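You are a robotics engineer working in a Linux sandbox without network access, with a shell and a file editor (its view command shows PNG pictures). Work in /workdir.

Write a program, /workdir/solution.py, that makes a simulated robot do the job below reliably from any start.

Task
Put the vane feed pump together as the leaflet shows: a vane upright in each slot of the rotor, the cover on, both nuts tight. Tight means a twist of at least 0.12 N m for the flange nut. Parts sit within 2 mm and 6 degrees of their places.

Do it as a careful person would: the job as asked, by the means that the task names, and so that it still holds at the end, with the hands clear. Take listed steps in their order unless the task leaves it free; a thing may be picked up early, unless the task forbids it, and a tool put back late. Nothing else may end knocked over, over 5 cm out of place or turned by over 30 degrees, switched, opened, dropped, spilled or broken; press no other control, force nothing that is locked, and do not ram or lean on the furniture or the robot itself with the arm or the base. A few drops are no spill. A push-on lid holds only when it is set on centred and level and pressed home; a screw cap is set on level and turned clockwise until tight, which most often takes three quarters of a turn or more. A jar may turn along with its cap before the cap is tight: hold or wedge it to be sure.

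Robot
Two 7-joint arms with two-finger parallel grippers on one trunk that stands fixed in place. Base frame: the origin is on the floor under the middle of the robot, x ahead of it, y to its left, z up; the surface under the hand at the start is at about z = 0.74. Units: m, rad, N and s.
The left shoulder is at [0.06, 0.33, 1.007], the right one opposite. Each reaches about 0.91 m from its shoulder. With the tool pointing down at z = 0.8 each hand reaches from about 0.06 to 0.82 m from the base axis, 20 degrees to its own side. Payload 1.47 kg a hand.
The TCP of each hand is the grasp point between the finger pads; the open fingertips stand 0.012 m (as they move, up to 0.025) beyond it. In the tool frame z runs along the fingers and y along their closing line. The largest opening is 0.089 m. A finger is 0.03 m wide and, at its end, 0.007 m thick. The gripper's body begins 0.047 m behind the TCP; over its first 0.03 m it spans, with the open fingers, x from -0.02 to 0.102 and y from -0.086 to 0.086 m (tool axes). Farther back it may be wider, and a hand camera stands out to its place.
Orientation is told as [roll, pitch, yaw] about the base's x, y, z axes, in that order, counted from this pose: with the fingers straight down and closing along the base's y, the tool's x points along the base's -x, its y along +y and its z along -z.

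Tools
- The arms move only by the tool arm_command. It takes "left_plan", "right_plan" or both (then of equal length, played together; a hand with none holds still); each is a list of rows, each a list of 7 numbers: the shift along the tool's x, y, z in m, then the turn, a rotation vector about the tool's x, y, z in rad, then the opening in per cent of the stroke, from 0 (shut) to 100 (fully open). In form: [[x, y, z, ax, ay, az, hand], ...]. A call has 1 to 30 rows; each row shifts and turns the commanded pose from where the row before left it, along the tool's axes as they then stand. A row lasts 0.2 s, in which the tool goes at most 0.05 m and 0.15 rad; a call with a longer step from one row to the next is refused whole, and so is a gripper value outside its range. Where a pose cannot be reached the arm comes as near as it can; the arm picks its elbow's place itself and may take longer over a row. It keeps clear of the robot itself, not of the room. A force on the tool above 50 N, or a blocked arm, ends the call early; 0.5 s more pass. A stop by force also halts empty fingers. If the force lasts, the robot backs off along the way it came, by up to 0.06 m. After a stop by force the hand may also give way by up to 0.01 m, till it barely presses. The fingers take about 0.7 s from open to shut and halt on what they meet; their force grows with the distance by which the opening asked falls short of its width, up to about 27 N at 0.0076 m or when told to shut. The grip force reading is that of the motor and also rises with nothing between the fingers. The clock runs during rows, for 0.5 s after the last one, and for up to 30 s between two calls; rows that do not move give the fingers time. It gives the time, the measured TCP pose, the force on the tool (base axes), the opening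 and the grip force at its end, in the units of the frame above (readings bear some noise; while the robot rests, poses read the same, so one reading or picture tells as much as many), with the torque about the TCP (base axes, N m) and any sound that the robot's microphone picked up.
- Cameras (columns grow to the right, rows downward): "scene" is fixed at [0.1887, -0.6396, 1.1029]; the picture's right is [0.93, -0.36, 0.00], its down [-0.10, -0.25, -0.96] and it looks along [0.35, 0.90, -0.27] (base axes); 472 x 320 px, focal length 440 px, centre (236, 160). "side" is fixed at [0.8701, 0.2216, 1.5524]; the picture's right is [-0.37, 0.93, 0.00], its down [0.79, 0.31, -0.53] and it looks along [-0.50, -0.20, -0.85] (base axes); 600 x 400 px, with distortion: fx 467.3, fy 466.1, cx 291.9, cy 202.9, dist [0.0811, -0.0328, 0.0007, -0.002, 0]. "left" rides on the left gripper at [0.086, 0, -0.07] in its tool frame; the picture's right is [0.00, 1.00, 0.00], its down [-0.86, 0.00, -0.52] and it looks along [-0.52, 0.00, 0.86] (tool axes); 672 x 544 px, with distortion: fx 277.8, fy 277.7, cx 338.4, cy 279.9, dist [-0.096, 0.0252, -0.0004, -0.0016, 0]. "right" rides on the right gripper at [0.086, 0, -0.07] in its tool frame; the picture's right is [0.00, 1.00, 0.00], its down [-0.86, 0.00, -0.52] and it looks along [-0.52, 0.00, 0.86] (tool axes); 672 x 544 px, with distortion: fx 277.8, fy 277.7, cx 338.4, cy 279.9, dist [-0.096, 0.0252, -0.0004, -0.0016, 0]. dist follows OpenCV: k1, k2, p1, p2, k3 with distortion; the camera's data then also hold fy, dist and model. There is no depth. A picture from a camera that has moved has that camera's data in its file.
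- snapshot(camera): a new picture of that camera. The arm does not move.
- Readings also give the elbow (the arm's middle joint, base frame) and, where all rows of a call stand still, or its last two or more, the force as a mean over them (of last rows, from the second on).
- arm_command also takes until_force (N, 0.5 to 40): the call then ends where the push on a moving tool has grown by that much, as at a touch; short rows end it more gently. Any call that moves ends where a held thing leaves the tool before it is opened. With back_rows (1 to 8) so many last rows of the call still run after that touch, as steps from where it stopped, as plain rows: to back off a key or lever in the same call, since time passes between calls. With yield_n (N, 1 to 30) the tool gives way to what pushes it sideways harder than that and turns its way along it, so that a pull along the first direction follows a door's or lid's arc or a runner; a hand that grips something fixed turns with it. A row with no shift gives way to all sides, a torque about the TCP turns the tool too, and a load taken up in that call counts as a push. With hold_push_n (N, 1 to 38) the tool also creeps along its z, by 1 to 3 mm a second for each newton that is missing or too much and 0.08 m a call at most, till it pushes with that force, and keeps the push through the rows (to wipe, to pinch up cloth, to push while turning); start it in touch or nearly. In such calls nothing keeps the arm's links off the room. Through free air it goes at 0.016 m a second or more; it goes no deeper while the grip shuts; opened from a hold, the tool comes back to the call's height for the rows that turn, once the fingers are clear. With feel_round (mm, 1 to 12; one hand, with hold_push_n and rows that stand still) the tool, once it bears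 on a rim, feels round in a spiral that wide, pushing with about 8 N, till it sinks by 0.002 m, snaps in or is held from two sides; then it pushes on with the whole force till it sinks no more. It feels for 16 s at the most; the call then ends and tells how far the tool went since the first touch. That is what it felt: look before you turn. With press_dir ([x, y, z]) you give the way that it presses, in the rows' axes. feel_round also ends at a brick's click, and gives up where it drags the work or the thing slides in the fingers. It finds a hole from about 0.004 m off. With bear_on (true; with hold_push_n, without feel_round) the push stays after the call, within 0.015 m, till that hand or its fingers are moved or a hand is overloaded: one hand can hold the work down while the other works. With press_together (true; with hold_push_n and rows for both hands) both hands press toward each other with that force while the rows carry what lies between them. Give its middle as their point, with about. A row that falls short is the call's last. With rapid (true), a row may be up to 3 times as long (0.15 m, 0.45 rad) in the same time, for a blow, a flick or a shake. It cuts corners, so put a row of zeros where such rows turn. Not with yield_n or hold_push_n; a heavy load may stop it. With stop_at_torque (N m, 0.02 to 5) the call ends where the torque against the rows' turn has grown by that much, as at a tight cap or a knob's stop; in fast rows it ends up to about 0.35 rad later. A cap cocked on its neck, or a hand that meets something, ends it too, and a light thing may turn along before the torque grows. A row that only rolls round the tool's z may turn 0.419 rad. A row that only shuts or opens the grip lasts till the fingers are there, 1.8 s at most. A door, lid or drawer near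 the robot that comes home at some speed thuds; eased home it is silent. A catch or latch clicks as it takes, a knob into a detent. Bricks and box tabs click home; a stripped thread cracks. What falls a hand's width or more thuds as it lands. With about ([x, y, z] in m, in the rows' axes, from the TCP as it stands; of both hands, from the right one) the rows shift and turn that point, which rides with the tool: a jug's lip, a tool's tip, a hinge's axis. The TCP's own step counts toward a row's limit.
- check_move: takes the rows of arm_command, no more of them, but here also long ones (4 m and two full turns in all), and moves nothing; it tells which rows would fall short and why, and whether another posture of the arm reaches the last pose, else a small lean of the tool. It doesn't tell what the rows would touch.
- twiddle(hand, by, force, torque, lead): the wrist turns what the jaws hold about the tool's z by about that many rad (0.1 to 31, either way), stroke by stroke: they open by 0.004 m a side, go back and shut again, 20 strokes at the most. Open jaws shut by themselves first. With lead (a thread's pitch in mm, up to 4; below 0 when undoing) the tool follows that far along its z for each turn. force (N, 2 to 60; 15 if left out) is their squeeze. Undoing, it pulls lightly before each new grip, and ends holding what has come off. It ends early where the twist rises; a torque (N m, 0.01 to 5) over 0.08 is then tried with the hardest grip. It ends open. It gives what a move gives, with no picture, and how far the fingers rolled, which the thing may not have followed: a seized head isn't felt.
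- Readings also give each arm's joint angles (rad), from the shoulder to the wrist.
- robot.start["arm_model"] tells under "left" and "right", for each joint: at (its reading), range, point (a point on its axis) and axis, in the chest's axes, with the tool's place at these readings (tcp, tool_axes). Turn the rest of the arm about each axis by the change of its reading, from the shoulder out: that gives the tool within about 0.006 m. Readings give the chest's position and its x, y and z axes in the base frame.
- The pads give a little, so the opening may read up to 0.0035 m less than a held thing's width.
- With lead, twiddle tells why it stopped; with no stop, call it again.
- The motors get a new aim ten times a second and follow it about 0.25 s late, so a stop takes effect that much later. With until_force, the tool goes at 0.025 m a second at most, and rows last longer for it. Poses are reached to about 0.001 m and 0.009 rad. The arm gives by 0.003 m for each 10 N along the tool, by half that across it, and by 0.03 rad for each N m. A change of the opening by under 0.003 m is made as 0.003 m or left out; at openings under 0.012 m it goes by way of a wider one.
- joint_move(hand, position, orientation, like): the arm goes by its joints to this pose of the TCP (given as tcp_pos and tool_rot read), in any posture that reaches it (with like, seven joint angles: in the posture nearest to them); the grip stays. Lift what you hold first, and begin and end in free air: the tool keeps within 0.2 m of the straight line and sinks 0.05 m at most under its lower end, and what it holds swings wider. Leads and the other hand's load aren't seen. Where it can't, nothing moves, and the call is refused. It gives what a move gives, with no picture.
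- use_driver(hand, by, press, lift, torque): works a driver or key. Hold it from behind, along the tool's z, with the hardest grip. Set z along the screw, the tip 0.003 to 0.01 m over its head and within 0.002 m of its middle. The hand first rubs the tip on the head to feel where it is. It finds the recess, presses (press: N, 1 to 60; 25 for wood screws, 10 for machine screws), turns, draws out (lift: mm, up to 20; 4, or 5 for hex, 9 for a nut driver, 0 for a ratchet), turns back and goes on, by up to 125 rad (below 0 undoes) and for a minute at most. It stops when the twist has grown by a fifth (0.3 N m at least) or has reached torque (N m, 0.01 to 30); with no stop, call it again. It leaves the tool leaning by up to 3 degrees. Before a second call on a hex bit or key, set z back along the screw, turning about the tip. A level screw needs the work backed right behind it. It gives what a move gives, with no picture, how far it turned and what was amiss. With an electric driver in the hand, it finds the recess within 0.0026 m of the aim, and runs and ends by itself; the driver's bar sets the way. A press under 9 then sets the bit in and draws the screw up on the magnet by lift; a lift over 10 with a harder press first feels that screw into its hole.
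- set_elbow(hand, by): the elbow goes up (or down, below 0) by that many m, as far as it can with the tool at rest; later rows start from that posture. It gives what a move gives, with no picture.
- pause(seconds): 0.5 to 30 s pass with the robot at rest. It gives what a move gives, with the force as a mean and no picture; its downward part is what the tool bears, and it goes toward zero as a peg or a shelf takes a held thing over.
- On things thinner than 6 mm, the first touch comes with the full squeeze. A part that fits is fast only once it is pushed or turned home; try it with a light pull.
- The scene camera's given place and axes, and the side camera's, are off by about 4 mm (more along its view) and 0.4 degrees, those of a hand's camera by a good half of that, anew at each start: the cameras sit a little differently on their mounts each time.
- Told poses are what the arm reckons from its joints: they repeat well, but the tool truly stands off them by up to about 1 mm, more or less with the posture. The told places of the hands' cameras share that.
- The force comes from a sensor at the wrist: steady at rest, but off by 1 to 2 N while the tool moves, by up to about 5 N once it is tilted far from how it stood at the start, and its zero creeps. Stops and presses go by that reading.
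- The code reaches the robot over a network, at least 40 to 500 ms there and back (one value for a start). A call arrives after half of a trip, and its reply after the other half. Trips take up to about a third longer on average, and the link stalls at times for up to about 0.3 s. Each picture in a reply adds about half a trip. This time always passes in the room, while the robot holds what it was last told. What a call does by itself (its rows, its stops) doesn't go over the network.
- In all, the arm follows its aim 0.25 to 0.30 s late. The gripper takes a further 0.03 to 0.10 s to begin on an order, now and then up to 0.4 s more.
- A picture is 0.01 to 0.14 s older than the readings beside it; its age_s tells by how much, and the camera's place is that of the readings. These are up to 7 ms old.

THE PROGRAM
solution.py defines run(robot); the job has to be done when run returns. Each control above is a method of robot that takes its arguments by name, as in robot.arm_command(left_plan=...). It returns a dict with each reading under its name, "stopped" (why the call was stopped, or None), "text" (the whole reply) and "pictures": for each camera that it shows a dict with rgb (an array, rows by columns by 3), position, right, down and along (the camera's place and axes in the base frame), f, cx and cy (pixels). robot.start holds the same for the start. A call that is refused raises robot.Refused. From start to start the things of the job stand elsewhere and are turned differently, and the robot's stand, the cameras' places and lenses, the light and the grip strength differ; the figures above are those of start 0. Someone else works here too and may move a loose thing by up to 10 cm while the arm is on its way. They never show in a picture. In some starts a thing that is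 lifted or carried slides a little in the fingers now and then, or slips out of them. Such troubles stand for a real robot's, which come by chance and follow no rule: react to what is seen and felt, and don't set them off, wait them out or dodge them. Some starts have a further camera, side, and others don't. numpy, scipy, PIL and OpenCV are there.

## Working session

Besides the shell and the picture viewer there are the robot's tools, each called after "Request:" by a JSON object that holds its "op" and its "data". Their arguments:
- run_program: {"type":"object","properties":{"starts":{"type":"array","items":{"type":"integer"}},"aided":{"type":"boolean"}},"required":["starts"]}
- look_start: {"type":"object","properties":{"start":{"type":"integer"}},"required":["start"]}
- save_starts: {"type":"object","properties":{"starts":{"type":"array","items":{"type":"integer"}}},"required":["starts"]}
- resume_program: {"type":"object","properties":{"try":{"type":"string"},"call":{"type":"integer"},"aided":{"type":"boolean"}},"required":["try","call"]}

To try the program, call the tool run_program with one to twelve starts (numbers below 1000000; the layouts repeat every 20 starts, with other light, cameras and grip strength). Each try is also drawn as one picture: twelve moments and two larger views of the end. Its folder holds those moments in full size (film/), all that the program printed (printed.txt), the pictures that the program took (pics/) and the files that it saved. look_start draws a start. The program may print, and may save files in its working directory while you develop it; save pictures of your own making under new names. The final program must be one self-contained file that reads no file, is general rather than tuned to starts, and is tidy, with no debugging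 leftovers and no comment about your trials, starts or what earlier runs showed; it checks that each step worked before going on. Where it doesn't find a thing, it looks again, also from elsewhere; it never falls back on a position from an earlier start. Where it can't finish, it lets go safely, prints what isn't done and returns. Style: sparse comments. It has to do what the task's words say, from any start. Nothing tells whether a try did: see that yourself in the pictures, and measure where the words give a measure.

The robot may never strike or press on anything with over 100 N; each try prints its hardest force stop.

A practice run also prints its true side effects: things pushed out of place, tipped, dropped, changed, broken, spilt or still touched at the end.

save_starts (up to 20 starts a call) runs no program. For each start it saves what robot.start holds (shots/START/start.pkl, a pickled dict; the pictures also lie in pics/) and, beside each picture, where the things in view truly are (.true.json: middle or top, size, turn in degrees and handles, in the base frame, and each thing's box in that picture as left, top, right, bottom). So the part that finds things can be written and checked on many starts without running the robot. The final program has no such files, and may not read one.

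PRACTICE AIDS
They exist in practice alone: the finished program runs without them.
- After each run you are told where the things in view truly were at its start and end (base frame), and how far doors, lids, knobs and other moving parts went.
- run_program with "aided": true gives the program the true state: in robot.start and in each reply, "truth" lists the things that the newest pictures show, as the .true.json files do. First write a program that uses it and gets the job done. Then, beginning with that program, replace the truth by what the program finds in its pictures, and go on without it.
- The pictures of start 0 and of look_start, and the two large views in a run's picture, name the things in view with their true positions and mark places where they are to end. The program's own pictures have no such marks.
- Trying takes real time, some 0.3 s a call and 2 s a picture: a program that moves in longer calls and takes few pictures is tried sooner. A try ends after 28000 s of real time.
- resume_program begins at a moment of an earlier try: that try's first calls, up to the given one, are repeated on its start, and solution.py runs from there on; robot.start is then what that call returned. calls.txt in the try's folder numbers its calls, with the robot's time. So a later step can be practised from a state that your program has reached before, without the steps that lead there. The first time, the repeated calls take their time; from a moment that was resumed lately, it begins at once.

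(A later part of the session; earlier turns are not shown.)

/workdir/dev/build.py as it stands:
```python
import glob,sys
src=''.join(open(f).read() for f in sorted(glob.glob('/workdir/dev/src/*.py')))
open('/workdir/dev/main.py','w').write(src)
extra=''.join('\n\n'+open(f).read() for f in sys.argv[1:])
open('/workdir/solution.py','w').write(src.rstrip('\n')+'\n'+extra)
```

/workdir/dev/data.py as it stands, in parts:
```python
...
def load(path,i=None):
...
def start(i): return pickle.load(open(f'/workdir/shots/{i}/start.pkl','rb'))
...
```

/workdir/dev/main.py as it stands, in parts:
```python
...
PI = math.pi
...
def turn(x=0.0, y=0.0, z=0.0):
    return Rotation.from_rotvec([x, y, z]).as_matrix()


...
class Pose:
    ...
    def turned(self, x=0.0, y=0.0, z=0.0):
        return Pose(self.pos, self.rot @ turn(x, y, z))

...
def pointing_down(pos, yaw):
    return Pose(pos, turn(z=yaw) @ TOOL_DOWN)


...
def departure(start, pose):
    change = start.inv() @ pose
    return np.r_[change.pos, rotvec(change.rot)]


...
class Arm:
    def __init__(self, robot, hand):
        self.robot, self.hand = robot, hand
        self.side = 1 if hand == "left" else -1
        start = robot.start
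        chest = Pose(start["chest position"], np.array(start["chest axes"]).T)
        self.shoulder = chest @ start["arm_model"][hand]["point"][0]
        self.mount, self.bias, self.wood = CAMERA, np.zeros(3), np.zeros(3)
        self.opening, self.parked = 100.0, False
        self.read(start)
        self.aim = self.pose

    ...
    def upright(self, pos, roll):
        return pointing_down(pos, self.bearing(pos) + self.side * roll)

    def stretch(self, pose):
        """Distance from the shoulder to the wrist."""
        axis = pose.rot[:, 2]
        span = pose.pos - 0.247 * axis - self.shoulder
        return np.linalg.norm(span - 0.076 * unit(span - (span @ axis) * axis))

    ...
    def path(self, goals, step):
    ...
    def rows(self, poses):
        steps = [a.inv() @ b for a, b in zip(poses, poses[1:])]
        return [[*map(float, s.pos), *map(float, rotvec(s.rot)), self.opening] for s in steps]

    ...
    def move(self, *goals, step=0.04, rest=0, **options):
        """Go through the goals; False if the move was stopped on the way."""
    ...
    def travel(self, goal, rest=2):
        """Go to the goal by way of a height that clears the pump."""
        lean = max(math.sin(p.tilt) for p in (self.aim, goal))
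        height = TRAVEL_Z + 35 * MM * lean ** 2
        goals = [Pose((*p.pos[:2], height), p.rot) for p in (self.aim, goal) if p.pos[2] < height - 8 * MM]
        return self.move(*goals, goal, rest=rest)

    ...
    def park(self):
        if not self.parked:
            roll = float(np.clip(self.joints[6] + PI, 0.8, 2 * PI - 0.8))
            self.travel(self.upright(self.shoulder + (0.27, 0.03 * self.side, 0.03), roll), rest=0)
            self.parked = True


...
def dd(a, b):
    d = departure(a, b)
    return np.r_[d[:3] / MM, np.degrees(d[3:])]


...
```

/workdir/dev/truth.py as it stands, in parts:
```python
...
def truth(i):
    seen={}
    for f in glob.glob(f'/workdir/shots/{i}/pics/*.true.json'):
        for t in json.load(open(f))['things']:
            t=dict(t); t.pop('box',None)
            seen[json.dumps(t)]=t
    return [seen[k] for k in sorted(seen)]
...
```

Request:
{"op": "run_program", "data": {"starts": [4,14,22]}}

```text
start 4: the program ran to its end; ended at 238 s after 158 calls; force stops 0; side effects: none; picture: runs/012_start4/film.png
truly, at the start (base frame, m): liner ring middle [0.314, 0.082, 0.761], turned -130.0 degrees; slotted rotor middle [0.488, 0.141, 0.761], turned -105.0 degrees; bronze vane middle [0.441, 0.127, 0.761], turned 104.0 degrees; bronze vane middle [0.418, -0.144, 0.761], turned -72.0 degrees; bronze vane middle [0.538, -0.146, 0.749], turned 0.0 degrees; bronze vane middle [0.346, -0.128, 0.761], turned 111.0 degrees; feed pump cover middle [0.47, -0.115, 0.77], turned -90.0 degrees; flange nut middle [0.344, -0.052, 0.758], turned 101.0 degrees; flange nut middle [0.539, -0.008, 0.746], turned 72.0 degrees; brown carton left wall middle [0.41, -0.295, 0.748], turned to 2.0 degrees (shut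 90.0, open 0.0); brown carton left top flap middle [0.495, -0.295, 0.748], turned to 0.0 degrees (shut 90.0, open 0.0); brown carton left bottom flap middle [0.325, -0.295, 0.748], turned to 0.0 degrees (shut 90.0, open 0.0); brown carton middle [0.41, -0.325, 0.742], turned -90.0 degrees; feed pump housing middle [0.445, 0.025, 0.795], turned -90.0 degrees; brown carton front top flap middle [0.499, -0.325, 0.742], turned to 0.0 degrees (shut 90.0, open 0.0); brown carton front bottom flap middle [0.321, -0.325, 0.742], turned to 0.0 degrees (shut 90.0, open 0.0)
truly, at the end (base frame, m): liner ring middle [0.445, 0.025, 0.811], turned -134.0 degrees; slotted rotor middle [0.447, 0.025, 0.811], turned -179.0 degrees; bronze vane middle [0.433, 0.025, 0.811], turned 0.0 degrees; bronze vane middle [0.447, 0.01, 0.811], turned -91.0 degrees; bronze vane middle [0.447, 0.039, 0.811], turned 90.0 degrees; bronze vane middle [0.461, 0.025, 0.811], turned 179.0 degrees; feed pump cover middle [0.444, 0.025, 0.83], turned -90.0 degrees; flange nut middle [0.445, -0.018, 0.835], turned 120.0 degrees; flange nut middle [0.539, -0.008, 0.746], turned 72.0 degrees; feed pump housing middle [0.445, 0.025, 0.795], turned -90.0 degrees; short job board middle [0.41, 0.025, 0.746], turned -90.0 degrees; feed pump leaflet middle [0.712, 0.003, 0.873], turned -93.0 degrees; brown carton left bottom flap middle [0.325, -0.295, 0.748], turned to 0.0 degrees (shut 90.0, open 0.0); brown carton front bottom flap middle [0.321, -0.325, 0.742], turned to 0.0 degrees (shut 90.0, open 0.0); brown carton left wall middle [0.41, -0.295, 0.748], turned to 2.0 degrees (shut 90.0, open 0.0); brown carton back bottom flap middle [0.321, -0.475, 0.751], turned to 0.0 degrees (shut 90.0, open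 0.0)
truly, parts that move: brown carton left wall turns from 90 (shut) to 0 (open) degrees: 2 at the start, 2 to 2 on the way, 2 at the end; brown carton left top flap turns from 90 (shut) to 0 (open) degrees: 0 at the start, 0 to 0 on the way, 0 at the end; brown carton left bottom flap turns from 90 (shut) to 0 (open) degrees: 0 at the start, 0 to 0 on the way, 0 at the end; brown carton front top flap turns from 90 (shut) to 0 (open) degrees: 0 at the start, 0 to 0 on the way, 0 at the end; brown carton front bottom flap turns from 90 (shut) to 0 (open) degrees: 0 at the start, 0 to 0 on the way, 0 at the end; brown carton back bottom flap turns from 90 (shut) to 0 (open) degrees: 0 at the start, 0 to 0 on the way, 0 at the end
True 9.43 8.31 [ 0.68 -0.02 -9.42  0.11 -0.08  0.11] [ 0.2 -0.2  0. ] 6.0
[v25] check [-0.01 -0.23  0.39 -0.15 -0.12 -4.3 ] 0.81 0.79
<90>vane left [441.89 128.42 760.97] cost 0.61 w 6.0 side 4.0 lift 8.31
[v26] measure 1 [ 0.41 -0.06 -0.12  0.    0.   -2.44] 0.91
[v27] measure 2 [-0.05  0.23 -0.41 -0.    0.   -0.22] 0.89
 gripped 6.0 [-0.08 -0.09 -1.12 -0.17 -0.11  0.1 ] [0.2 0.  0.3]
<98>[v28] sight: hand [-0.21  0.    0.04 -0.   -0.85  0.  ] 0.93 housing [-0.1  -0.31 -0.02  0.   -0.02 -0.15] 0.68
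   rotor [ 0.42 -0.18 -0.05  0.   -0.   -1.12] 0.8
 at entry [-0.29  0.05 -0.74 -0.24  0.04 -0.12]
 down True 9.24 8.31 [ 0.12  0.07 -9.24 -0.24  0.04 -0.12] [0.1 0.3 0. ] 6.0
[v29] check [ 0.08 -0.39 -1.07  0.74  0.49  3.45] 0.83 0.7
<107>vane left [ 538.98 -144.52  748.94] cost 1.41 w 6.0 side 4.0 lift 8.31
[v30] measure 1 [-0.33 -0.09 -0.07  0.   -0.   -0.95] 1.0
[v31] measure 2 [ 0.11  0.01 -0.42 -0.    0.   -0.12] 1.0
 gripped 6.0 [ 0.27 -0.16 -1.    0.11 -0.11 -0.16] [0.1 0.3 0.5]
<115>[v32] sight: hand [-0.16 -0.   -0.09  0.   -0.13 -0.04] 0.92 housing [-0.16  0.07 -0.3   0.02 -0.   -0.15] 0.81
   rotor [ 0.24 -0.37 -0.04 -0.    0.    0.11] 0.79
 at entry [-0.11  0.55 -1.39  0.12 -0.11  0.08]
 down True 9.69 8.31 [-0.41  0.64 -9.69  0.12 -0.11  0.08] [0.5 0.  0.1] 6.0
[v33] check [-0.11 -0.03 -0.7  -1.05 -0.53 -4.7 ] 0.8 0.79
<124>cover left [ 470.83 -113.87  751.88] cost 0.11 w 21.0 side 0.0 lift 0.0
[v34] measure 1 [-0.26  0.37 -0.93 -0.   -0.   -0.2 ] 0.8
[v35] measure 2 [ 0.06 -0.01  0.62  0.   -0.    0.11] 0.8
 gripped 22.0 [-0.36  1.1  -1.38  0.07 -0.15  0.04] [0.2 0.3 0.2]
<132>[v36] sight: hand [ 0.53 -0.03 -0.94  0.19  0.19  0.08] 0.79 housing [ 0.09  0.13 -0.39  0.01 -0.02 -0.13] 0.76
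 at entry [ 0.16  0.66 -1.    0.09  0.17  0.12]
 down True 0.3 0.0 [-0.33  0.72 -0.3   0.21  0.17  0.12] [-0.2 -0.1  1.6] 22.0
[v37] check [-0.51 -0.09 -0.54 -0.09 -0.2   0.04] 0.77 0.83
<141>flange nut left [344.67 -50.58 757.98] cost 1.06 w 14.2 side 0.0 lift 0.0
[v38] measure 1 [ 0.24 -0.34  0.33  0.   -0.    9.2 ] 0.86
[v39] measure 2 [ 0.06  0.05 -0.07  0.    0.   -2.24] 0.79
 gripped 14.0 [-0.69  0.31 -1.13  0.11  0.23  0.09] [0.2 0.2 0. ]
<149>[v40] sight: hand [-0.49  0.04  0.33 -0.   -0.28 -0.05] 0.59 housing [ 0.29 -0.04  0.88 -0.01 -0.02 -0.14] 0.73
 at entry [-0.98  0.45 -0.92 -0.23  0.04 -0.09]
 down False 6.51 0.0 [-0.46  0.05 -6.52 -0.23  0.04 -0.09] [0.4 0.6 0.7] 14.0
[v41] check [-0.12  0.01  1.23  0.37  1.94  1.95] 0.46 0.79
<158>TROUBLE no plan

start 14: the program ran to its end; ended at 280 s after 191 calls; force stops 0; side effects: none; picture: runs/012_start14/film.png
truly, at the start (base frame, m): liner ring middle [0.515, 0.06, 0.761], turned -90.0 degrees; slotted rotor middle [0.446, 0.098, 0.761], turned -13.0 degrees; bronze vane middle [0.58, -0.27, 0.749], turned 111.0 degrees; bronze vane middle [0.338, -0.022, 0.749], turned -44.0 degrees; bronze vane middle [0.38, -0.143, 0.761], turned 112.0 degrees; bronze vane middle [0.412, -0.194, 0.761], turned 109.0 degrees; feed pump cover middle [0.52, -0.215, 0.77], turned -90.0 degrees; flange nut middle [0.357, -0.081, 0.758], turned -22.0 degrees; flange nut middle [0.404, -0.267, 0.758], turned 173.0 degrees; brown carton left bottom flap middle [0.375, -0.395, 0.748], turned to 0.0 degrees (shut 90.0, open 0.0); brown carton left wall middle [0.46, -0.395, 0.748], turned to 2.0 degrees (shut 90.0, open 0.0); brown carton front bottom flap middle [0.371, -0.425, 0.742], turned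 to 0.0 degrees (shut 90.0, open 0.0); brown carton middle [0.46, -0.425, 0.742], turned -90.0 degrees; brown carton left top flap middle [0.545, -0.395, 0.748], turned to 0.0 degrees (shut 90.0, open 0.0); brown carton front top flap middle [0.549, -0.425, 0.742], turned to 0.0 degrees (shut 90.0, open 0.0); brown carton back bottom flap middle [0.371, -0.575, 0.751], turned to 0.0 degrees (shut 90.0, open 0.0)
truly, at the end (base frame, m): liner ring middle [0.495, -0.075, 0.811], turned -108.0 degrees; slotted rotor middle [0.497, -0.075, 0.811], turned -90.0 degrees; bronze vane middle [0.483, -0.076, 0.811], turned -180.0 degrees; bronze vane middle [0.512, -0.075, 0.811], turned -2.0 degrees; bronze vane middle [0.497, -0.09, 0.811], turned 90.0 degrees; bronze vane middle [0.497, -0.061, 0.811], turned 90.0 degrees; feed pump cover middle [0.495, -0.075, 0.83], turned -90.0 degrees; flange nut middle [0.495, -0.032, 0.835], turned -3.0 degrees; flange nut middle [0.495, -0.118, 0.835], turned 180.0 degrees; feed pump housing middle [0.495, -0.075, 0.795], turned -90.0 degrees; short job board middle [0.46, -0.075, 0.746], turned -90.0 degrees; feed pump leaflet middle [0.769, -0.155, 0.873], turned -85.0 degrees; folded grey t-shirt middle [0.474, 0.301, 0.769], turned -89.0 degrees; folded grey t-shirt middle [0.491, 0.306, 0.749], turned -91.0 degrees; brown carton left wall middle [0.46, -0.395, 0.748], turned to 2.0 degrees (shut 90.0, open 0.0); brown carton left top flap middle [0.545, -0.395, 0.748], turned to 0.0 degrees (shut 90.0, open 0.0)
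truly, parts that move: brown carton left bottom flap turns from 90 (shut) to 0 (open) degrees: 0 at the start, 0 to 0 on the way, 0 at the end; brown carton left wall turns from 90 (shut) to 0 (open) degrees: 2 at the start, 2 to 2 on the way, 2 at the end; brown carton front bottom flap turns from 90 (shut) to 0 (open) degrees: 0 at the start, 0 to 0 on the way, 0 at the end; brown carton left top flap turns from 90 (shut) to 0 (open) degrees: 0 at the start, 0 to 0 on the way, 0 at the end; brown carton front top flap turns from 90 (shut) to 0 (open) degrees: 0 at the start, 0 to 0 on the way, 0 at the end; brown carton back bottom flap turns from 90 (shut) to 0 (open) degrees: 0 at the start, 0 to 0 on the way, 0 at the end
7 -0.01 -0.71  0.   -0.    0.51] 0.96
 gripped 5.9 [ 1.65 -0.15 -0.82 -0.12  0.28  0.17] [0.4 0.3 0.4]
<126>[v36] sight: hand [-0.18  0.   -0.11 -0.   -0.86  0.04] 0.92 housing [ 0.01 -0.25 -0.49  0.01 -0.02  0.09] 0.69
   rotor [ 0.15 -0.04 -0.03 -0.   -0.   -0.1 ] 0.95
 at entry [ 0.68  0.52  0.47 -0.41 -0.19 -0.09]
 down False 16.55 5.31 [  1.93   0.55 -16.51  -0.41  -0.19  -0.09] [0.5 0.5 0.9] 5.9
[v37][v38] sight: hand [-0.1   0.    0.05 -0.01 -0.44  0.08] 1.0 housing [-0.06 -0.24 -0.3  -0.   -0.01 -0.04] 0.7
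   rotor [ 0.26 -0.15 -0.03 -0.   -0.    0.15] 0.87
 at entry [-0.73  0.07  0.35 -0.18  0.12  0.07]
 down True 4.63 5.31 [-0.49  0.38 -4.64 -0.18  0.06  0.12] [0.6 0.3 0.2] 5.9
[v39] check [-0.09  0.   -0.2  -0.48 -0.35 -2.95] 0.83 0.74
<140>cover right [ 519.98 -215.37  751.94] cost 0.14 w 21.0 side 0.0 lift 0.0
[v40] measure 1 [-0.5   0.06 -1.5   0.    0.01  0.09] 0.84
[v41] measure 2 [-0.01 -0.03  0.49  0.    0.   -0.05] 0.82
 gripped 22.0 [-1.08  0.44 -0.77 -0.31  0.18  0.26] [ 0.6 -0.2  0.3]
<148>[v42] sight: hand [-0.08 -0.04 -1.06  0.04  0.31  0.26] 0.79 housing [-0.02 -0.19 -0.37  0.   -0.01  0.07] 0.71
 at entry [-0.37  0.37  0.75 -0.05  0.34  0.3 ]
 down True -0.24 0.0 [ 0.03  0.17  0.24 -0.16  0.12  0.18] [-0.2 -0.2  2.8] 22.0
[v43] check [-0.63  0.05 -0.66  0.15 -0.   -0.2 ] 0.74 0.78
<157>flange nut right [ 403.97 -267.05  757.95] cost 1.06 w 14.2 side 0.0 lift 0.0
[v44] measure 1 [ 0.09 -0.19  0.19 -0.    0.   -1.73] 0.8
[v45] measure 2 [-0.06 -0.09 -0.68 -0.    0.    1.04] 0.79
 gripped 14.0 [-1.17  0.92 -0.75 -0.39 -0.1   0.12] [0.6 0.3 0.4]
<165>[v46] sight: hand [-0.71  0.02 -0.2   0.01 -0.45 -0.31] 0.78 housing [ 0.19 -0.16 -0.36  0.   -0.   -0.01] 0.76
 at entry [-0.98  0.28 -0.14 -0.28 -0.24 -0.12]
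 down False 7.14 0.0 [-0.55 -0.14 -7.14 -0.28 -0.24 -0.18] [0.3 0.4 0.6] 14.0
[v47] check [ 0.14  0.34  2.    0.08  0.45 11.15] 0.44 0.74
<174>flange nut right [357.32 -80.73 757.97] cost 1.14 w 14.2 side 0.0 lift 0.0
[v48] measure 1 [ 0.02 -0.18  0.21 -0.    0.    1.91] 0.86
[v49] measure 2 [-0.08  0.04 -0.61 -0.    0.01 -1.96] 0.87
 gripped 14.0 [ 0.36  0.99  0.76 -0.46 -0.1   0.18] [0.4 0.5 0.3]
<182>[v50] sight: hand [-0.45  0.02  0.6   0.   -0.89 -0.2 ] 0.78 housing [ 0.48  0.14  0.65  0.   -0.    0.02] 0.72
 at entry [-0.66  0.53  0.97 -0.46 -0.22  0.08]
 down False 13.32 0.0 [  0.12   0.64 -13.32  -0.46  -0.22  -0.04] [0.3 0.3 0.1] 14.0
[v51] check [-1.000e-02 -5.000e-02  1.270e+00 -1.700e-01  5.800e-01  1.263e+01] 0.42 0.7

start 22: the program ran to its end; ended at 269 s after 176 calls; force stops 0; side effects: none; picture: runs/012_start22/film.png
truly, at the start (base frame, m): liner ring middle [0.562, 0.132, 0.761], turned 123.0 degrees; slotted rotor middle [0.385, 0.063, 0.761], turned -138.0 degrees; bronze vane middle [0.372, 0.111, 0.761], turned 125.0 degrees; bronze vane middle [0.394, -0.234, 0.761], turned -134.0 degrees; bronze vane middle [0.333, 0.037, 0.749], turned -95.0 degrees; bronze vane middle [0.342, -0.025, 0.749], turned -169.0 degrees; feed pump cover middle [0.528, -0.21, 0.77], turned -177.0 degrees; flange nut middle [0.356, 0.16, 0.758], turned -3.0 degrees; flange nut middle [0.477, 0.13, 0.758], turned 52.0 degrees; feed pump housing middle [0.495, -0.025, 0.795], turned -90.0 degrees; folded grey t-shirt middle [0.473, 0.351, 0.769], turned -89.0 degrees; short job board middle [0.46, -0.025, 0.746], turned -90.0 degrees; folded grey t-shirt middle [0.491, 0.356, 0.749], turned -91.0 degrees; brown carton left wall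 middle [0.46, -0.345, 0.748], turned to 2.0 degrees (shut 90.0, open 0.0); brown carton left bottom flap middle [0.375, -0.345, 0.748], turned to 0.0 degrees (shut 90.0, open 0.0); brown carton left top flap middle [0.545, -0.345, 0.748], turned to 0.0 degrees (shut 90.0, open 0.0)
truly, at the end (base frame, m): liner ring middle [0.495, -0.025, 0.811], turned 95.0 degrees; slotted rotor middle [0.497, -0.025, 0.811], turned 180.0 degrees; bronze vane middle [0.497, -0.039, 0.811], turned 90.0 degrees; bronze vane middle [0.512, -0.025, 0.811], turned -1.0 degrees; bronze vane middle [0.497, -0.009, 0.811], turned -91.0 degrees; bronze vane middle [0.484, -0.025, 0.811], turned 180.0 degrees; feed pump cover middle [0.495, -0.026, 0.83], turned -90.0 degrees; flange nut middle [0.495, -0.068, 0.835], turned 60.0 degrees; flange nut middle [0.495, 0.018, 0.835], turned 30.0 degrees; feed pump housing middle [0.495, -0.025, 0.795], turned -90.0 degrees; short job board middle [0.46, -0.025, 0.746], turned -90.0 degrees; feed pump leaflet middle [0.768, -0.048, 0.873], turned -85.0 degrees; folded grey t-shirt middle [0.473, 0.351, 0.769], turned -89.0 degrees; brown carton left wall middle [0.46, -0.345, 0.748], turned to 2.0 degrees (shut 90.0, open 0.0); brown carton left top flap middle [0.545, -0.345, 0.748], turned to 0.0 degrees (shut 90.0, open 0.0); folded grey t-shirt middle [0.491, 0.356, 0.749], turned -91.0 degrees
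truly, parts that move: brown carton left wall turns from 90 (shut) to 0 (open) degrees: 2 at the start, 2 to 2 on the way, 2 at the end; brown carton left bottom flap turns from 90 (shut) to 0 (open) degrees: 0 at the start, 0 to 0 on the way, 0 at the end; brown carton left top flap turns from 90 (shut) to 0 (open) degrees: 0 at the start, 0 to 0 on the way, 0 at the end; brown carton front bottom flap turns from 90 (shut) to 0 (open) degrees: 0 at the start, 0 to 0 on the way, 0 at the end; brown carton front top flap turns from 90 (shut) to 0 (open) degrees: 0 at the start, 0 to 0 on the way, 0 at the end; brown carton back bottom flap turns from 90 (shut) to 0 (open) degrees: 0 at the start, 0 to 0 on the way, 0 at the end
try [-0.06 -0.61 -0.78 -0.1   0.18  0.14]
 down True 5.78 5.31 [ 0.07 -0.72 -5.78 -0.04  0.18  0.03] [ 0.2  0.3 -0.1] 6.0
[v29] check [ 0.12  0.03 -1.15 -1.34  0.63  5.3 ] 0.76 0.73
<107>vane left [332.58  37.38 748.94] cost 2.18 w 6.0 side 4.0 lift 5.31
[v30] measure 1 [ 0.56  0.1  -0.26  0.    0.    0.84] 1.0
[v31] measure 2 [-0.12 -0.1  -0.28 -0.    0.   -0.27] 0.95
 gripped 6.0 [ 1.13  0.17 -0.69 -0.24  0.   -0.17] [-0.3  0.   0.4]
<115>[v32] sight: hand [ 0.01  0.19  0.03 -0.04 -0.95  0.26] 0.86 housing [ 0.19  0.02 -0.11  0.01  0.01  0.08] 0.75
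   rotor [ 0.18  0.19 -0.02 -0.    0.   -1.26] 0.74
 at entry [ 1.03 -0.37 -0.74 -0.21 -0.27 -0.15]
 down True 6.25 5.31 [ 1.22 -0.05 -6.23 -0.21 -0.27 -0.2 ] [ 0.4  0.7 -0.3] 6.0
[v33] check [-0.01 -0.44  0.11 -0.32 -0.02  2.39] 0.81 0.75
<124>cover right [ 527.92 -209.86  751.99] cost 1.69 w 21.0 side 0.0 lift 0.0
[v34] measure 1 [ 0.37  0.   -1.33  0.   -0.    0.  ] 0.85
[v35] measure 2 [ 0.05  0.07  0.32  0.    0.   -0.04] 0.8
 gripped 22.1 [-0.14  0.46 -0.28  0.06  0.19  0.13] [-0.2  0.3  0.6]
<133>[v36] sight: hand [ 0.43 -0.03 -1.15 -0.06  0.21  0.04] 0.86 housing [ 0.03  0.08 -0.09 -0.   -0.    0.04] 0.75
 at entry [-0.6   0.67 -0.02 -0.12  0.25  0.34]
 down True -0.18 0.0 [-0.56  0.53  0.18 -0.12  0.25  0.34] [0.8 0.1 1.2] 22.1
[v37] check [ 0.11  0.88 -0.91 -0.25  0.17 -0.39] 0.86 0.87
<142>flange nut right [476.51 130.4  757.95] cost 1.17 w 14.2 side 0.0 lift 0.0
[v38] measure 1 [ 0.5   0.11  0.5  -0.    0.    0.01] 0.83
[v39] measure 2 [ 0.03 -0.06 -0.51 -0.    0.    0.94] 0.86
 gripped 13.9 [-0.35  0.05 -0.23 -0.12  0.01  0.29] [0.2 0.  0.4]
<150>[v40] sight: hand [-0.55 -0.04  0.5  -0.02 -0.61  0.15] 0.71 housing [ 0.31 -1.26 -0.36  0.   -0.    0.06] 0.83
 at entry [-0.53  0.19 -0.71 -0.19 -0.05  0.26]
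 down False 5.2 0.0 [ 0.8  -0.77 -5.19 -0.08 -0.11  0.26] [-0.1  0.7  1. ] 13.9
[v41] check [-0.39  0.42  0.67 -0.87  0.19 -2.58] 0.52 0.77
<159>flange nut right [355.5  160.34 757.97] cost 1.41 w 14.2 side 0.0 lift 0.0
[v42] measure 1 [ 0.29 -0.09  0.53  0.    0.    3.48] 0.84
[v43] measure 2 [-0.04  0.12 -0.72 -0.    0.    2.36] 0.82
 gripped 13.9 [ 0.23  1.22 -0.09 -0.12 -0.11 -0.02] [0.2 0.1 0.8]
<167>[v44] sight: hand [-0.37 -0.06 -1.14 -0.03 -0.2  -0.1 ] 0.66 housing [-0.16 -0.19  0.29  0.   -0.    0.05] 0.89
 at entry [-1.52  0.59  0.06  0.21 -0.2   0.29]
 down False 6.53 0.0 [-0.41  0.2  -6.54  0.21 -0.2   0.29] [0.2 0.3 0.8] 13.9
[v45] check [-0.09 -0.36  1.69 -0.34  0.53  3.84] 0.55 0.85
```

```bash
cd /workdir/dev && cat > x_t.py <<'EOF'
def run(robot):
    np.set_printoptions(precision=2, suppress=True, linewidth=200)
    arms = [Arm(robot, h) for h in ('right', 'left')]
    arms[1].park()
    arm = arms[0]
    out = open('log.txt', 'w')
    print(arm.shoulder, [np.round(r, 2) for r in robot.start['arm_model']['right']['range']], file=out)
    for xy in ((0.445, -0.075), (0.495, 0.025), (0.545, 0.125), (0.445, 0.125)):
        base = arm.upright((*xy, 0.93), PI)
        arm.travel(base)
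        for d in (-60, -40, -20, 0, 20, 40, 60, 80):
            up = arm.upright((*xy, 0.93), PI + math.radians(d))
            goal = Pose((*xy, 0.84), up.turned(y=PI / 2).rot)
            poses = arm.path([up, Pose(up.pos, goal.rot), goal], 0.04)
            poses = poses[::2] + poses[-1:]
            r = robot.check_move(right_plan=arm.rows(poses))
            print(xy, d, round(math.degrees(math.atan2(goal.rot[1, 2], goal.rot[0, 2]))), round(arm.stretch(goal), 2), r['text'][:260].replace('\n', ' | '), file=out)
    for xy, d in (((0.445, -0.075), 0), ((0.495, 0.025), 0), ((0.495, 0.025), 30), ((0.495, 0.025), -30)):
        up = arm.upright((*xy, 0.93), PI + math.radians(d))
        arm.travel(up)
        goal = Pose((*xy, 0.90), up.turned(y=PI / 2).rot)
        arm.move(Pose(up.pos, goal.rot), goal, rest=10)
        print(xy, d, dd(goal, arm.pose), arm.joints, arm.force, arm.halted, file=out)
        robot.pause(seconds=10)
        arm.move(Pose(up.pos, goal.rot), up)
    out.close()
EOF
python3 build.py x_t.py
```

```text
(no output)
```

Request:
{"op": "run_program", "data": {"starts": [2]}}

```text
start 2: the program ran to its end; ended at 102 s after 53 calls; force stops 0; side effects: none; picture: runs/013_start2/film.png
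truly, at the start (base frame, m): liner ring middle [0.562, 0.132, 0.761], turned 123.0 degrees; slotted rotor middle [0.385, 0.063, 0.761], turned -138.0 degrees; bronze vane middle [0.372, 0.111, 0.761], turned 125.0 degrees; bronze vane middle [0.394, -0.234, 0.761], turned -134.0 degrees; bronze vane middle [0.333, 0.037, 0.749], turned -95.0 degrees; bronze vane middle [0.342, -0.025, 0.749], turned -169.0 degrees; feed pump cover middle [0.528, -0.21, 0.77], turned -177.0 degrees; flange nut middle [0.356, 0.16, 0.758], turned -3.0 degrees; flange nut middle [0.477, 0.13, 0.758], turned 52.0 degrees; feed pump housing middle [0.495, -0.025, 0.795], turned -90.0 degrees; short job board middle [0.46, -0.025, 0.746], turned -90.0 degrees; brown carton left wall middle [0.46, -0.345, 0.748], turned to 2.0 degrees (shut 90.0, open 0.0); brown carton left bottom flap middle [0.375, -0.345, 0.748], turned to 0.0 degrees (shut 90.0, open 0.0); folded grey t-shirt middle [0.473, 0.351, 0.769], turned -89.0 degrees; brown carton left top flap middle [0.545, -0.345, 0.748], turned to 0.0 degrees (shut 90.0, open 0.0); brown carton middle [0.46, -0.375, 0.742], turned -90.0 degrees
truly, at the end (base frame, m): liner ring middle [0.562, 0.132, 0.761], turned 123.0 degrees; slotted rotor middle [0.385, 0.063, 0.761], turned -138.0 degrees; bronze vane middle [0.372, 0.111, 0.761], turned 125.0 degrees; bronze vane middle [0.394, -0.234, 0.761], turned -134.0 degrees; bronze vane middle [0.333, 0.037, 0.749], turned -95.0 degrees; bronze vane middle [0.342, -0.025, 0.749], turned -169.0 degrees; feed pump cover middle [0.528, -0.21, 0.77], turned -177.0 degrees; flange nut middle [0.356, 0.16, 0.758], turned -3.0 degrees; flange nut middle [0.477, 0.13, 0.758], turned 52.0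 degrees; feed pump housing middle [0.495, -0.025, 0.795], turned -90.0 degrees; short job board middle [0.46, -0.025, 0.746], turned -90.0 degrees; feed pump leaflet middle [0.768, -0.048, 0.873], turned -85.0 degrees; folded grey t-shirt middle [0.473, 0.351, 0.769], turned -89.0 degrees; folded grey t-shirt middle [0.491, 0.356, 0.749], turned -91.0 degrees; brown carton left wall middle [0.46, -0.345, 0.748], turned to 2.0 degrees (shut 90.0, open 0.0); brown carton left top flap middle [0.545, -0.345, 0.748], turned to 0.0 degrees (shut 90.0, open 0.0)
truly, parts that move: brown carton left wall turns from 90 (shut) to 0 (open) degrees: 2 at the start, 2 to 2 on the way, 2 at the end; brown carton left bottom flap turns from 90 (shut) to 0 (open) degrees: 0 at the start, 0 to 0 on the way, 0 at the end; brown carton left top flap turns from 90 (shut) to 0 (open) degrees: 0 at the start, 0 to 0 on the way, 0 at the end
```

```bash
cd /workdir/runs/013_start2 && cut -c1-250 log.txt
```

```text
[ 0.06 -0.33  1.01] [array([-3.05,  3.05]), array([-2.02,  2.06]), array([-3.05,  3.05]), array([-0.05,  3.16]), array([-3.05,  3.05]), array([-1.66,  3.11]), array([-3.05,  3.05])]
(0.445, -0.075) -60 94 0.36 every row is in reach
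(0.445, -0.075) -40 74 0.29 every row is in reach
(0.445, -0.075) -20 54 0.24 every row is in reach
(0.445, -0.075) 0 34 0.23 every row is in reach
(0.445, -0.075) 20 14 0.24 every row is in reach
(0.445, -0.075) 40 -6 0.29 every row is in reach
(0.445, -0.075) 60 -26 0.36 every row is in reach
(0.445, -0.075) 80 -46 0.44 every row is in reach
(0.495, 0.025) -60 99 0.44 every row is in reach
(0.495, 0.025) -40 79 0.37 every row is in reach
(0.495, 0.025) -20 59 0.33 every row is in reach
(0.495, 0.025) 0 39 0.33 every row is in reach
(0.495, 0.025) 20 19 0.33 every row is in reach
(0.495, 0.025) 40 -1 0.37 every row is in reach
(0.495, 0.025) 60 -21 0.44 every row is in reach
(0.495, 0.025) 80 -41 0.52 every row is in reach
(0.545, 0.125) -60 103 0.53 every row is in reach
(0.545, 0.125) -40 83 0.46 every row is in reach
(0.545, 0.125) -20 63 0.43 every row is in reach
(0.545, 0.125) 0 43 0.43 every row is in reach
(0.545, 0.125) 20 23 0.43 every row is in reach
(0.545, 0.125) 40 3 0.46 every row is in reach
(0.545, 0.125) 60 -17 0.53 every row is in reach
(0.545, 0.125) 80 -37 0.61 every row is in reach
(0.445, 0.125) -60 110 0.47 every row is in reach
(0.445, 0.125) -40 90 0.4 every row is in reach
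(0.445, 0.125) -20 70 0.36 every row is in reach
(0.445, 0.125) 0 50 0.36 every row is in reach
(0.445, 0.125) 20 30 0.36 every row is in reach
(0.445, 0.125) 40 10 0.4 every row is in reach
(0.445, 0.125) 60 -10 0.47 every row is in reach
(0.445, 0.125) 80 -30 0.55 every row is in reach
(0.445, -0.075) 0 [ 0.2   0.56 -0.25 -0.03 -0.1   0.03] [-0.52  1.41  1.02  2.72 -0.42 -1.65 -1.21] [-1.3  1.5  0.7] False
(0.495, 0.025) 0 [ 30.9    0.28  -0.61  -0.46 -10.59  -0.07] [ 2.25  1.25 -1.46  2.48  3.05  0.85 -1.83] [-1.1  1.2  0.4] False
(0.495, 0.025) 30 [ 0.3   0.97 -0.26  0.19  0.03  0.21] [ 1.89  1.21 -0.86  2.28  1.1  -0.88  0.46] [-1.2  1.1  0.3] False
(0.495, 0.025) -30 [-0.1  -0.29 -1.5  -0.09  0.06 -0.08] [ 1.13  0.48 -0.75  2.43  2.43  1.54 -2.68] [-1.4  1.5  0.4] False
```

```bash
cd /workdir/dev && cat > ik.py <<'EOF'
from main import *
import pickle,glob
from scipy.optimize import least_squares
np.set_printoptions(precision=2,suppress=True,linewidth=200)
S=pickle.load(open('/workdir/shots/0/start.pkl','rb'))
CH=Pose(S["chest position"], np.array(S["chest axes"]).T)
def fk(hand,q,all_=False):
    m=S['arm_model'][hand]; T=Pose(); pts=[]
    for p,a,q0,qi in zip(m['point'],m['axis'],m['at'],q):
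        R=turn(*np.array(a)*(qi-q0)); p=np.array(p); pts.append(CH@(T@p)); T=T@Pose(p-R@p,R)
    P=CH@T@Pose(m['tcp'],np.array(m['tool_axes']).T)
    return (P,np.array(pts)) if all_ else P
def jac(hand,q):
    P=fk(hand,q); return np.array([departure(P,fk(hand,q+1e-4*e))/1e-4*[3,3,3,1,1,1] for e in np.eye(7)]).T
def ik(hand,goal,like):
    r=np.array(S['arm_model'][hand]['range'])
    f=lambda q: np.r_[departure(goal,fk(hand,q))*[300,300,300,100,100,100],q-like]
    s=least_squares(f,np.clip(like,r[:,0]+.01,r[:,1]-.01),bounds=(r[:,0],r[:,1])); q=s.x
    return q,np.linalg.norm(departure(goal,fk(hand,q))[:3]),np.minimum(q-r[:,0],r[:,1]-q).min(),np.linalg.svd(jac(hand,q))[1][-1]
if __name__=='__main__':
    print(fk('right',S['right_joint angles']).pos,S['right_tcp_pos'],fk('right',S['right_joint angles']).rot)
    Hs=sorted({tuple(np.round(t['centre'][:2],3)) for i in range(20) for t in __import__('truth').truth(i) if t['name']=='feed pump housing'}); print(Hs)
    for f in sorted(glob.glob('/workdir/runs/012*/views.pkl')):
        L=pickle.load(open(f,'rb'))
        for h in ('left','right'):
            J=np.array([e['joints'] for e in L if e['hand']==h]); print(h,J.min(0),J.max(0))
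    rng=np.random.default_rng(0)
    for yaw in (-30,-15,0,20,60,90):
      for xy in ((0.445,-0.075),(0.495,0.025),(0.545,0.125)):
        goal=Pose((*xy,.84),pointing_down((0,0,0),math.radians(yaw)+PI).turned(y=PI/2).rot)
        sols=[ik('right',goal,np.r_[rng.uniform(-1,2),rng.uniform(0,1.3),rng.uniform(-1.5,1.5),2,rng.uniform(-2,2),rng.uniform(-1,2),rng.uniform(-2,2)]) for _ in range(14)]
        sols=sorted([s for s in sols if s[1]<2e-3],key=lambda s:-min(s[2],.6)*s[3])[:2]
        for q,e,m,sv in sols: print(yaw,xy,q,round(m,2),round(sv,2),fk('right',q,True)[1][[3,5]].ravel())
EOF
python3 ik.py
```

```text
[ 0.49 -0.11  1.02] [0.4906, -0.1072, 1.018] [[-1. -0. -0.]
 [-0.  1. -0.]
 [ 0. -0. -1.]]
[(np.float64(0.445), np.float64(-0.025)), (np.float64(0.445), np.float64(0.025)), (np.float64(0.445), np.float64(0.075)), (np.float64(0.495), np.float64(-0.075)), (np.float64(0.495), np.float64(-0.025)), (np.float64(0.495), np.float64(0.025)), (np.float64(0.495), np.float64(0.075)), (np.float64(0.545), np.float64(-0.025)), (np.float64(0.545), np.float64(0.075)), (np.float64(0.545), np.float64(0.125)), (np.float64(0.595), np.float64(-0.025)), (np.float64(0.595), np.float64(0.075))]
left [ 0.62 -0.13 -0.48  1.48 -0.06  0.64 -2.25] [1.19 0.7  0.06 2.41 0.22 1.09 0.62]
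right [-2.47 -0.46  0.62  1.92 -0.64  0.61 -2.08] [-0.2   0.69  2.66  2.7   0.41  1.18  1.32]
left [ 0.67 -0.4  -1.01  1.31 -0.22  0.6  -2.34] [ 1.87  0.79 -0.07  2.63  0.54  1.16  2.39]
right [ 1.39 -0.37 -1.65  1.49 -0.35  0.94 -2.45] [ 2.15  0.9  -0.9   2.36  0.94  1.22  0.17]
left [ 0.61 -0.49 -0.41  0.88 -0.21  0.6  -2.35] [1.15 0.93 0.23 2.72 0.14 1.35 2.37]
right [ 1.38 -0.44 -1.77  1.91 -0.36  0.9  -2.23] [ 2.12  0.64 -0.79  2.46  0.69  1.12  0.26]
-30 (0.445, -0.075) [ 2.41  1.6  -1.19  2.33 -0.09  0.61  2.02] 0.46 0.43 [-0.13 -0.1   0.98  0.2  -0.01  0.87]
-30 (0.445, -0.075) [ 1.63  1.26 -0.55  1.78  2.09 -1.17 -0.37] 0.49 0.31 [ 0.07 -0.04  1.05  0.24  0.07  0.77]
-30 (0.495, 0.025) [ 2.07  1.44 -1.16  1.88 -0.43  0.84  2.17] 0.62 0.37 [-0.04 -0.05  1.03  0.25  0.09  0.88]
-30 (0.495, 0.025) [ 2.11  1.53 -1.21  1.89 -0.28  0.8   2.07] 0.53 0.37 [-0.05 -0.05  1.    0.25  0.09  0.88]
-30 (0.545, 0.125) [ 0.81  1.23  0.58  1.23 -1.97  1.94  2.32] 0.74 0.28 [ 0.24 -0.1   1.06  0.3   0.2   0.89]
-30 (0.545, 0.125) [ 1.42  1.2  -0.48  1.23 -1.12  1.39  2.31] 0.75 0.26 [ 0.13 -0.05  1.07  0.3   0.2   0.89]
-15 (0.445, -0.075) [ 1.83  1.26 -0.62  2.11  1.83 -0.97 -0.01] 0.69 0.29 [ 0.01 -0.04  1.06  0.21 -0.01  0.76]
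-15 (0.445, -0.075) [ 1.69  1.17 -0.49  2.12  1.72 -1.11  0.03] 0.55 0.31 [ 0.05 -0.04  1.08  0.21 -0.01  0.76]
-15 (0.495, 0.025) [ 0.36  0.96  0.84  2.08 -2.19  2.02  2.57] 0.49 0.43 [ 0.29 -0.2   1.15  0.25  0.05  0.9 ]
-15 (0.495, 0.025) [ 2.12  1.32 -1.16  2.09 -0.91  0.59  2.55] 0.51 0.35 [-0.05 -0.06  1.06  0.25  0.05  0.9 ]
-15 (0.545, 0.125) [ 0.54  1.15  0.78  1.61 -2.29  1.91  2.35] 0.7 0.38 [ 0.28 -0.15  1.09  0.29  0.14  0.89]
-15 (0.545, 0.125) [ 0.84  0.99  0.37  1.58 -1.96  1.66  2.48] 0.57 0.38 [ 0.23 -0.12  1.13  0.29  0.14  0.9 ]
0 (0.445, -0.075) [-0.78  1.88  0.93  2.66  2.43  1.98  1.56] 0.18 0.36 [ 0.28 -0.49  0.89  0.2  -0.15  0.84]
0 (0.445, -0.075) [-0.88 -1.59  2.33  2.45  1.51 -0.54  0.63] 0.43 0.12 [-0.1  -0.08  0.96  0.2  -0.12  0.78]
0 (0.495, 0.025) [ 0.87  0.61  0.19  2.25 -2.12  1.51  2.84] 0.22 0.47 [ 0.19 -0.16  1.22  0.25  0.    0.91]
0 (0.495, 0.025) [ 1.27  1.11 -0.18  1.92  1.2  -1.37 -0.05] 0.28 0.34 [ 0.15 -0.06  1.09  0.25  0.03  0.76]
0 (0.545, 0.125) [ 0.61  0.9   0.53  1.85 -2.3   1.6   2.54] 0.52 0.45 [ 0.26 -0.16  1.15  0.3   0.08  0.9 ]
0 (0.545, 0.125) [ 1.14  0.82 -0.1   1.81 -1.99  1.28  2.71] 0.35 0.43 [ 0.17 -0.11  1.17  0.3   0.09  0.91]
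20 (0.445, -0.075) [ 2.04  1.64 -0.83  2.67  0.83 -1.11  1.29] 0.42 0.28 [-0.04 -0.05  0.95  0.24 -0.23  0.82]
20 (0.445, -0.075) [-1.32 -1.43  2.39  2.63  0.84 -1.32  1.05] 0.34 0.33 [ 0.02 -0.03  1.01  0.24 -0.22  0.8 ]
20 (0.495, 0.025) [ 1.94  1.56 -0.94  2.33  0.83 -0.93  0.99] 0.5 0.28 [-0.01 -0.04  0.98  0.28 -0.12  0.8 ]
20 (0.495, 0.025) [ 1.53  1.19 -0.59  2.24  0.8  -1.29  0.52] 0.37 0.37 [ 0.1  -0.04  1.07  0.28 -0.09  0.77]
20 (0.545, 0.125) [ 0.58  0.74  0.37  2.05 -2.64  1.35  2.74] 0.32 0.5 [ 0.25 -0.19  1.19  0.32  0.01  0.91]
20 (0.545, 0.125) [ 0.65  0.73  0.3   2.04 -2.61  1.33  2.77] 0.28 0.5 [ 0.24 -0.18  1.19  0.32  0.01  0.91]
60 (0.445, -0.075) [ 2.37 -1.35 -2.45  2.54 -1.16 -1.02 -0.77] 0.6 0.27 [ 0.3  -0.51  1.03  0.28 -0.26  0.79]
60 (0.445, -0.075) [-0.43  1.14  0.49  2.49 -1.09 -1.33 -0.57] 0.32 0.35 [ 0.33 -0.43  1.09  0.29 -0.27  0.78]
60 (0.495, 0.025) [-0.45  1.41  0.83  2.28 -0.89 -1.03 -0.78] 0.63 0.3 [ 0.34 -0.42  1.02  0.33 -0.16  0.79]
60 (0.495, 0.025) [ 1.11  0.63 -0.61  2.45  2.72  1.58 -2.77] 0.29 0.39 [ 0.18 -0.16  1.22  0.35 -0.17  0.91]
60 (0.545, 0.125) [ 0.13  1.24  0.54  1.85 -0.68 -1.16 -0.32] 0.49 0.35 [ 0.35 -0.26  1.06  0.4  -0.08  0.77]
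60 (0.545, 0.125) [ 0.29  1.18  0.35  1.82 -0.62 -1.25 -0.17] 0.41 0.37 [ 0.33 -0.23  1.07  0.41 -0.08  0.77]
90 (0.445, -0.075) [ 1.99 -1.29 -1.98  2.39  0.77  0.6  -2.53] 0.52 0.38 [ 0.22 -0.57  1.07  0.4  -0.32  0.9 ]
90 (0.445, -0.075) [ 2.44 -1.36 -2.4   1.91 -2.18 -0.92  0.35] 0.61 0.31 [ 0.31 -0.49  1.03  0.47 -0.32  0.77]
90 (0.495, 0.025) [ 1.15  1.05 -0.96  2.15  2.37  2.09 -2.49] 0.57 0.44 [ 0.21 -0.1   1.13  0.45 -0.22  0.9 ]
90 (0.495, 0.025) [-0.17  1.27  0.47  1.65 -1.71 -1.14  0.29] 0.52 0.26 [ 0.35 -0.36  1.05  0.52 -0.22  0.77]
90 (0.545, 0.125) [ 0.94  0.97 -0.61  1.8   2.29  1.69 -2.48] 0.57 0.43 [ 0.24 -0.13  1.14  0.5  -0.12  0.9 ]
90 (0.545, 0.125) [ 0.62  0.86 -0.22  1.77  2.06  1.47 -2.6 ] 0.45 0.43 [ 0.27 -0.19  1.16  0.51 -0.12  0.91]
```

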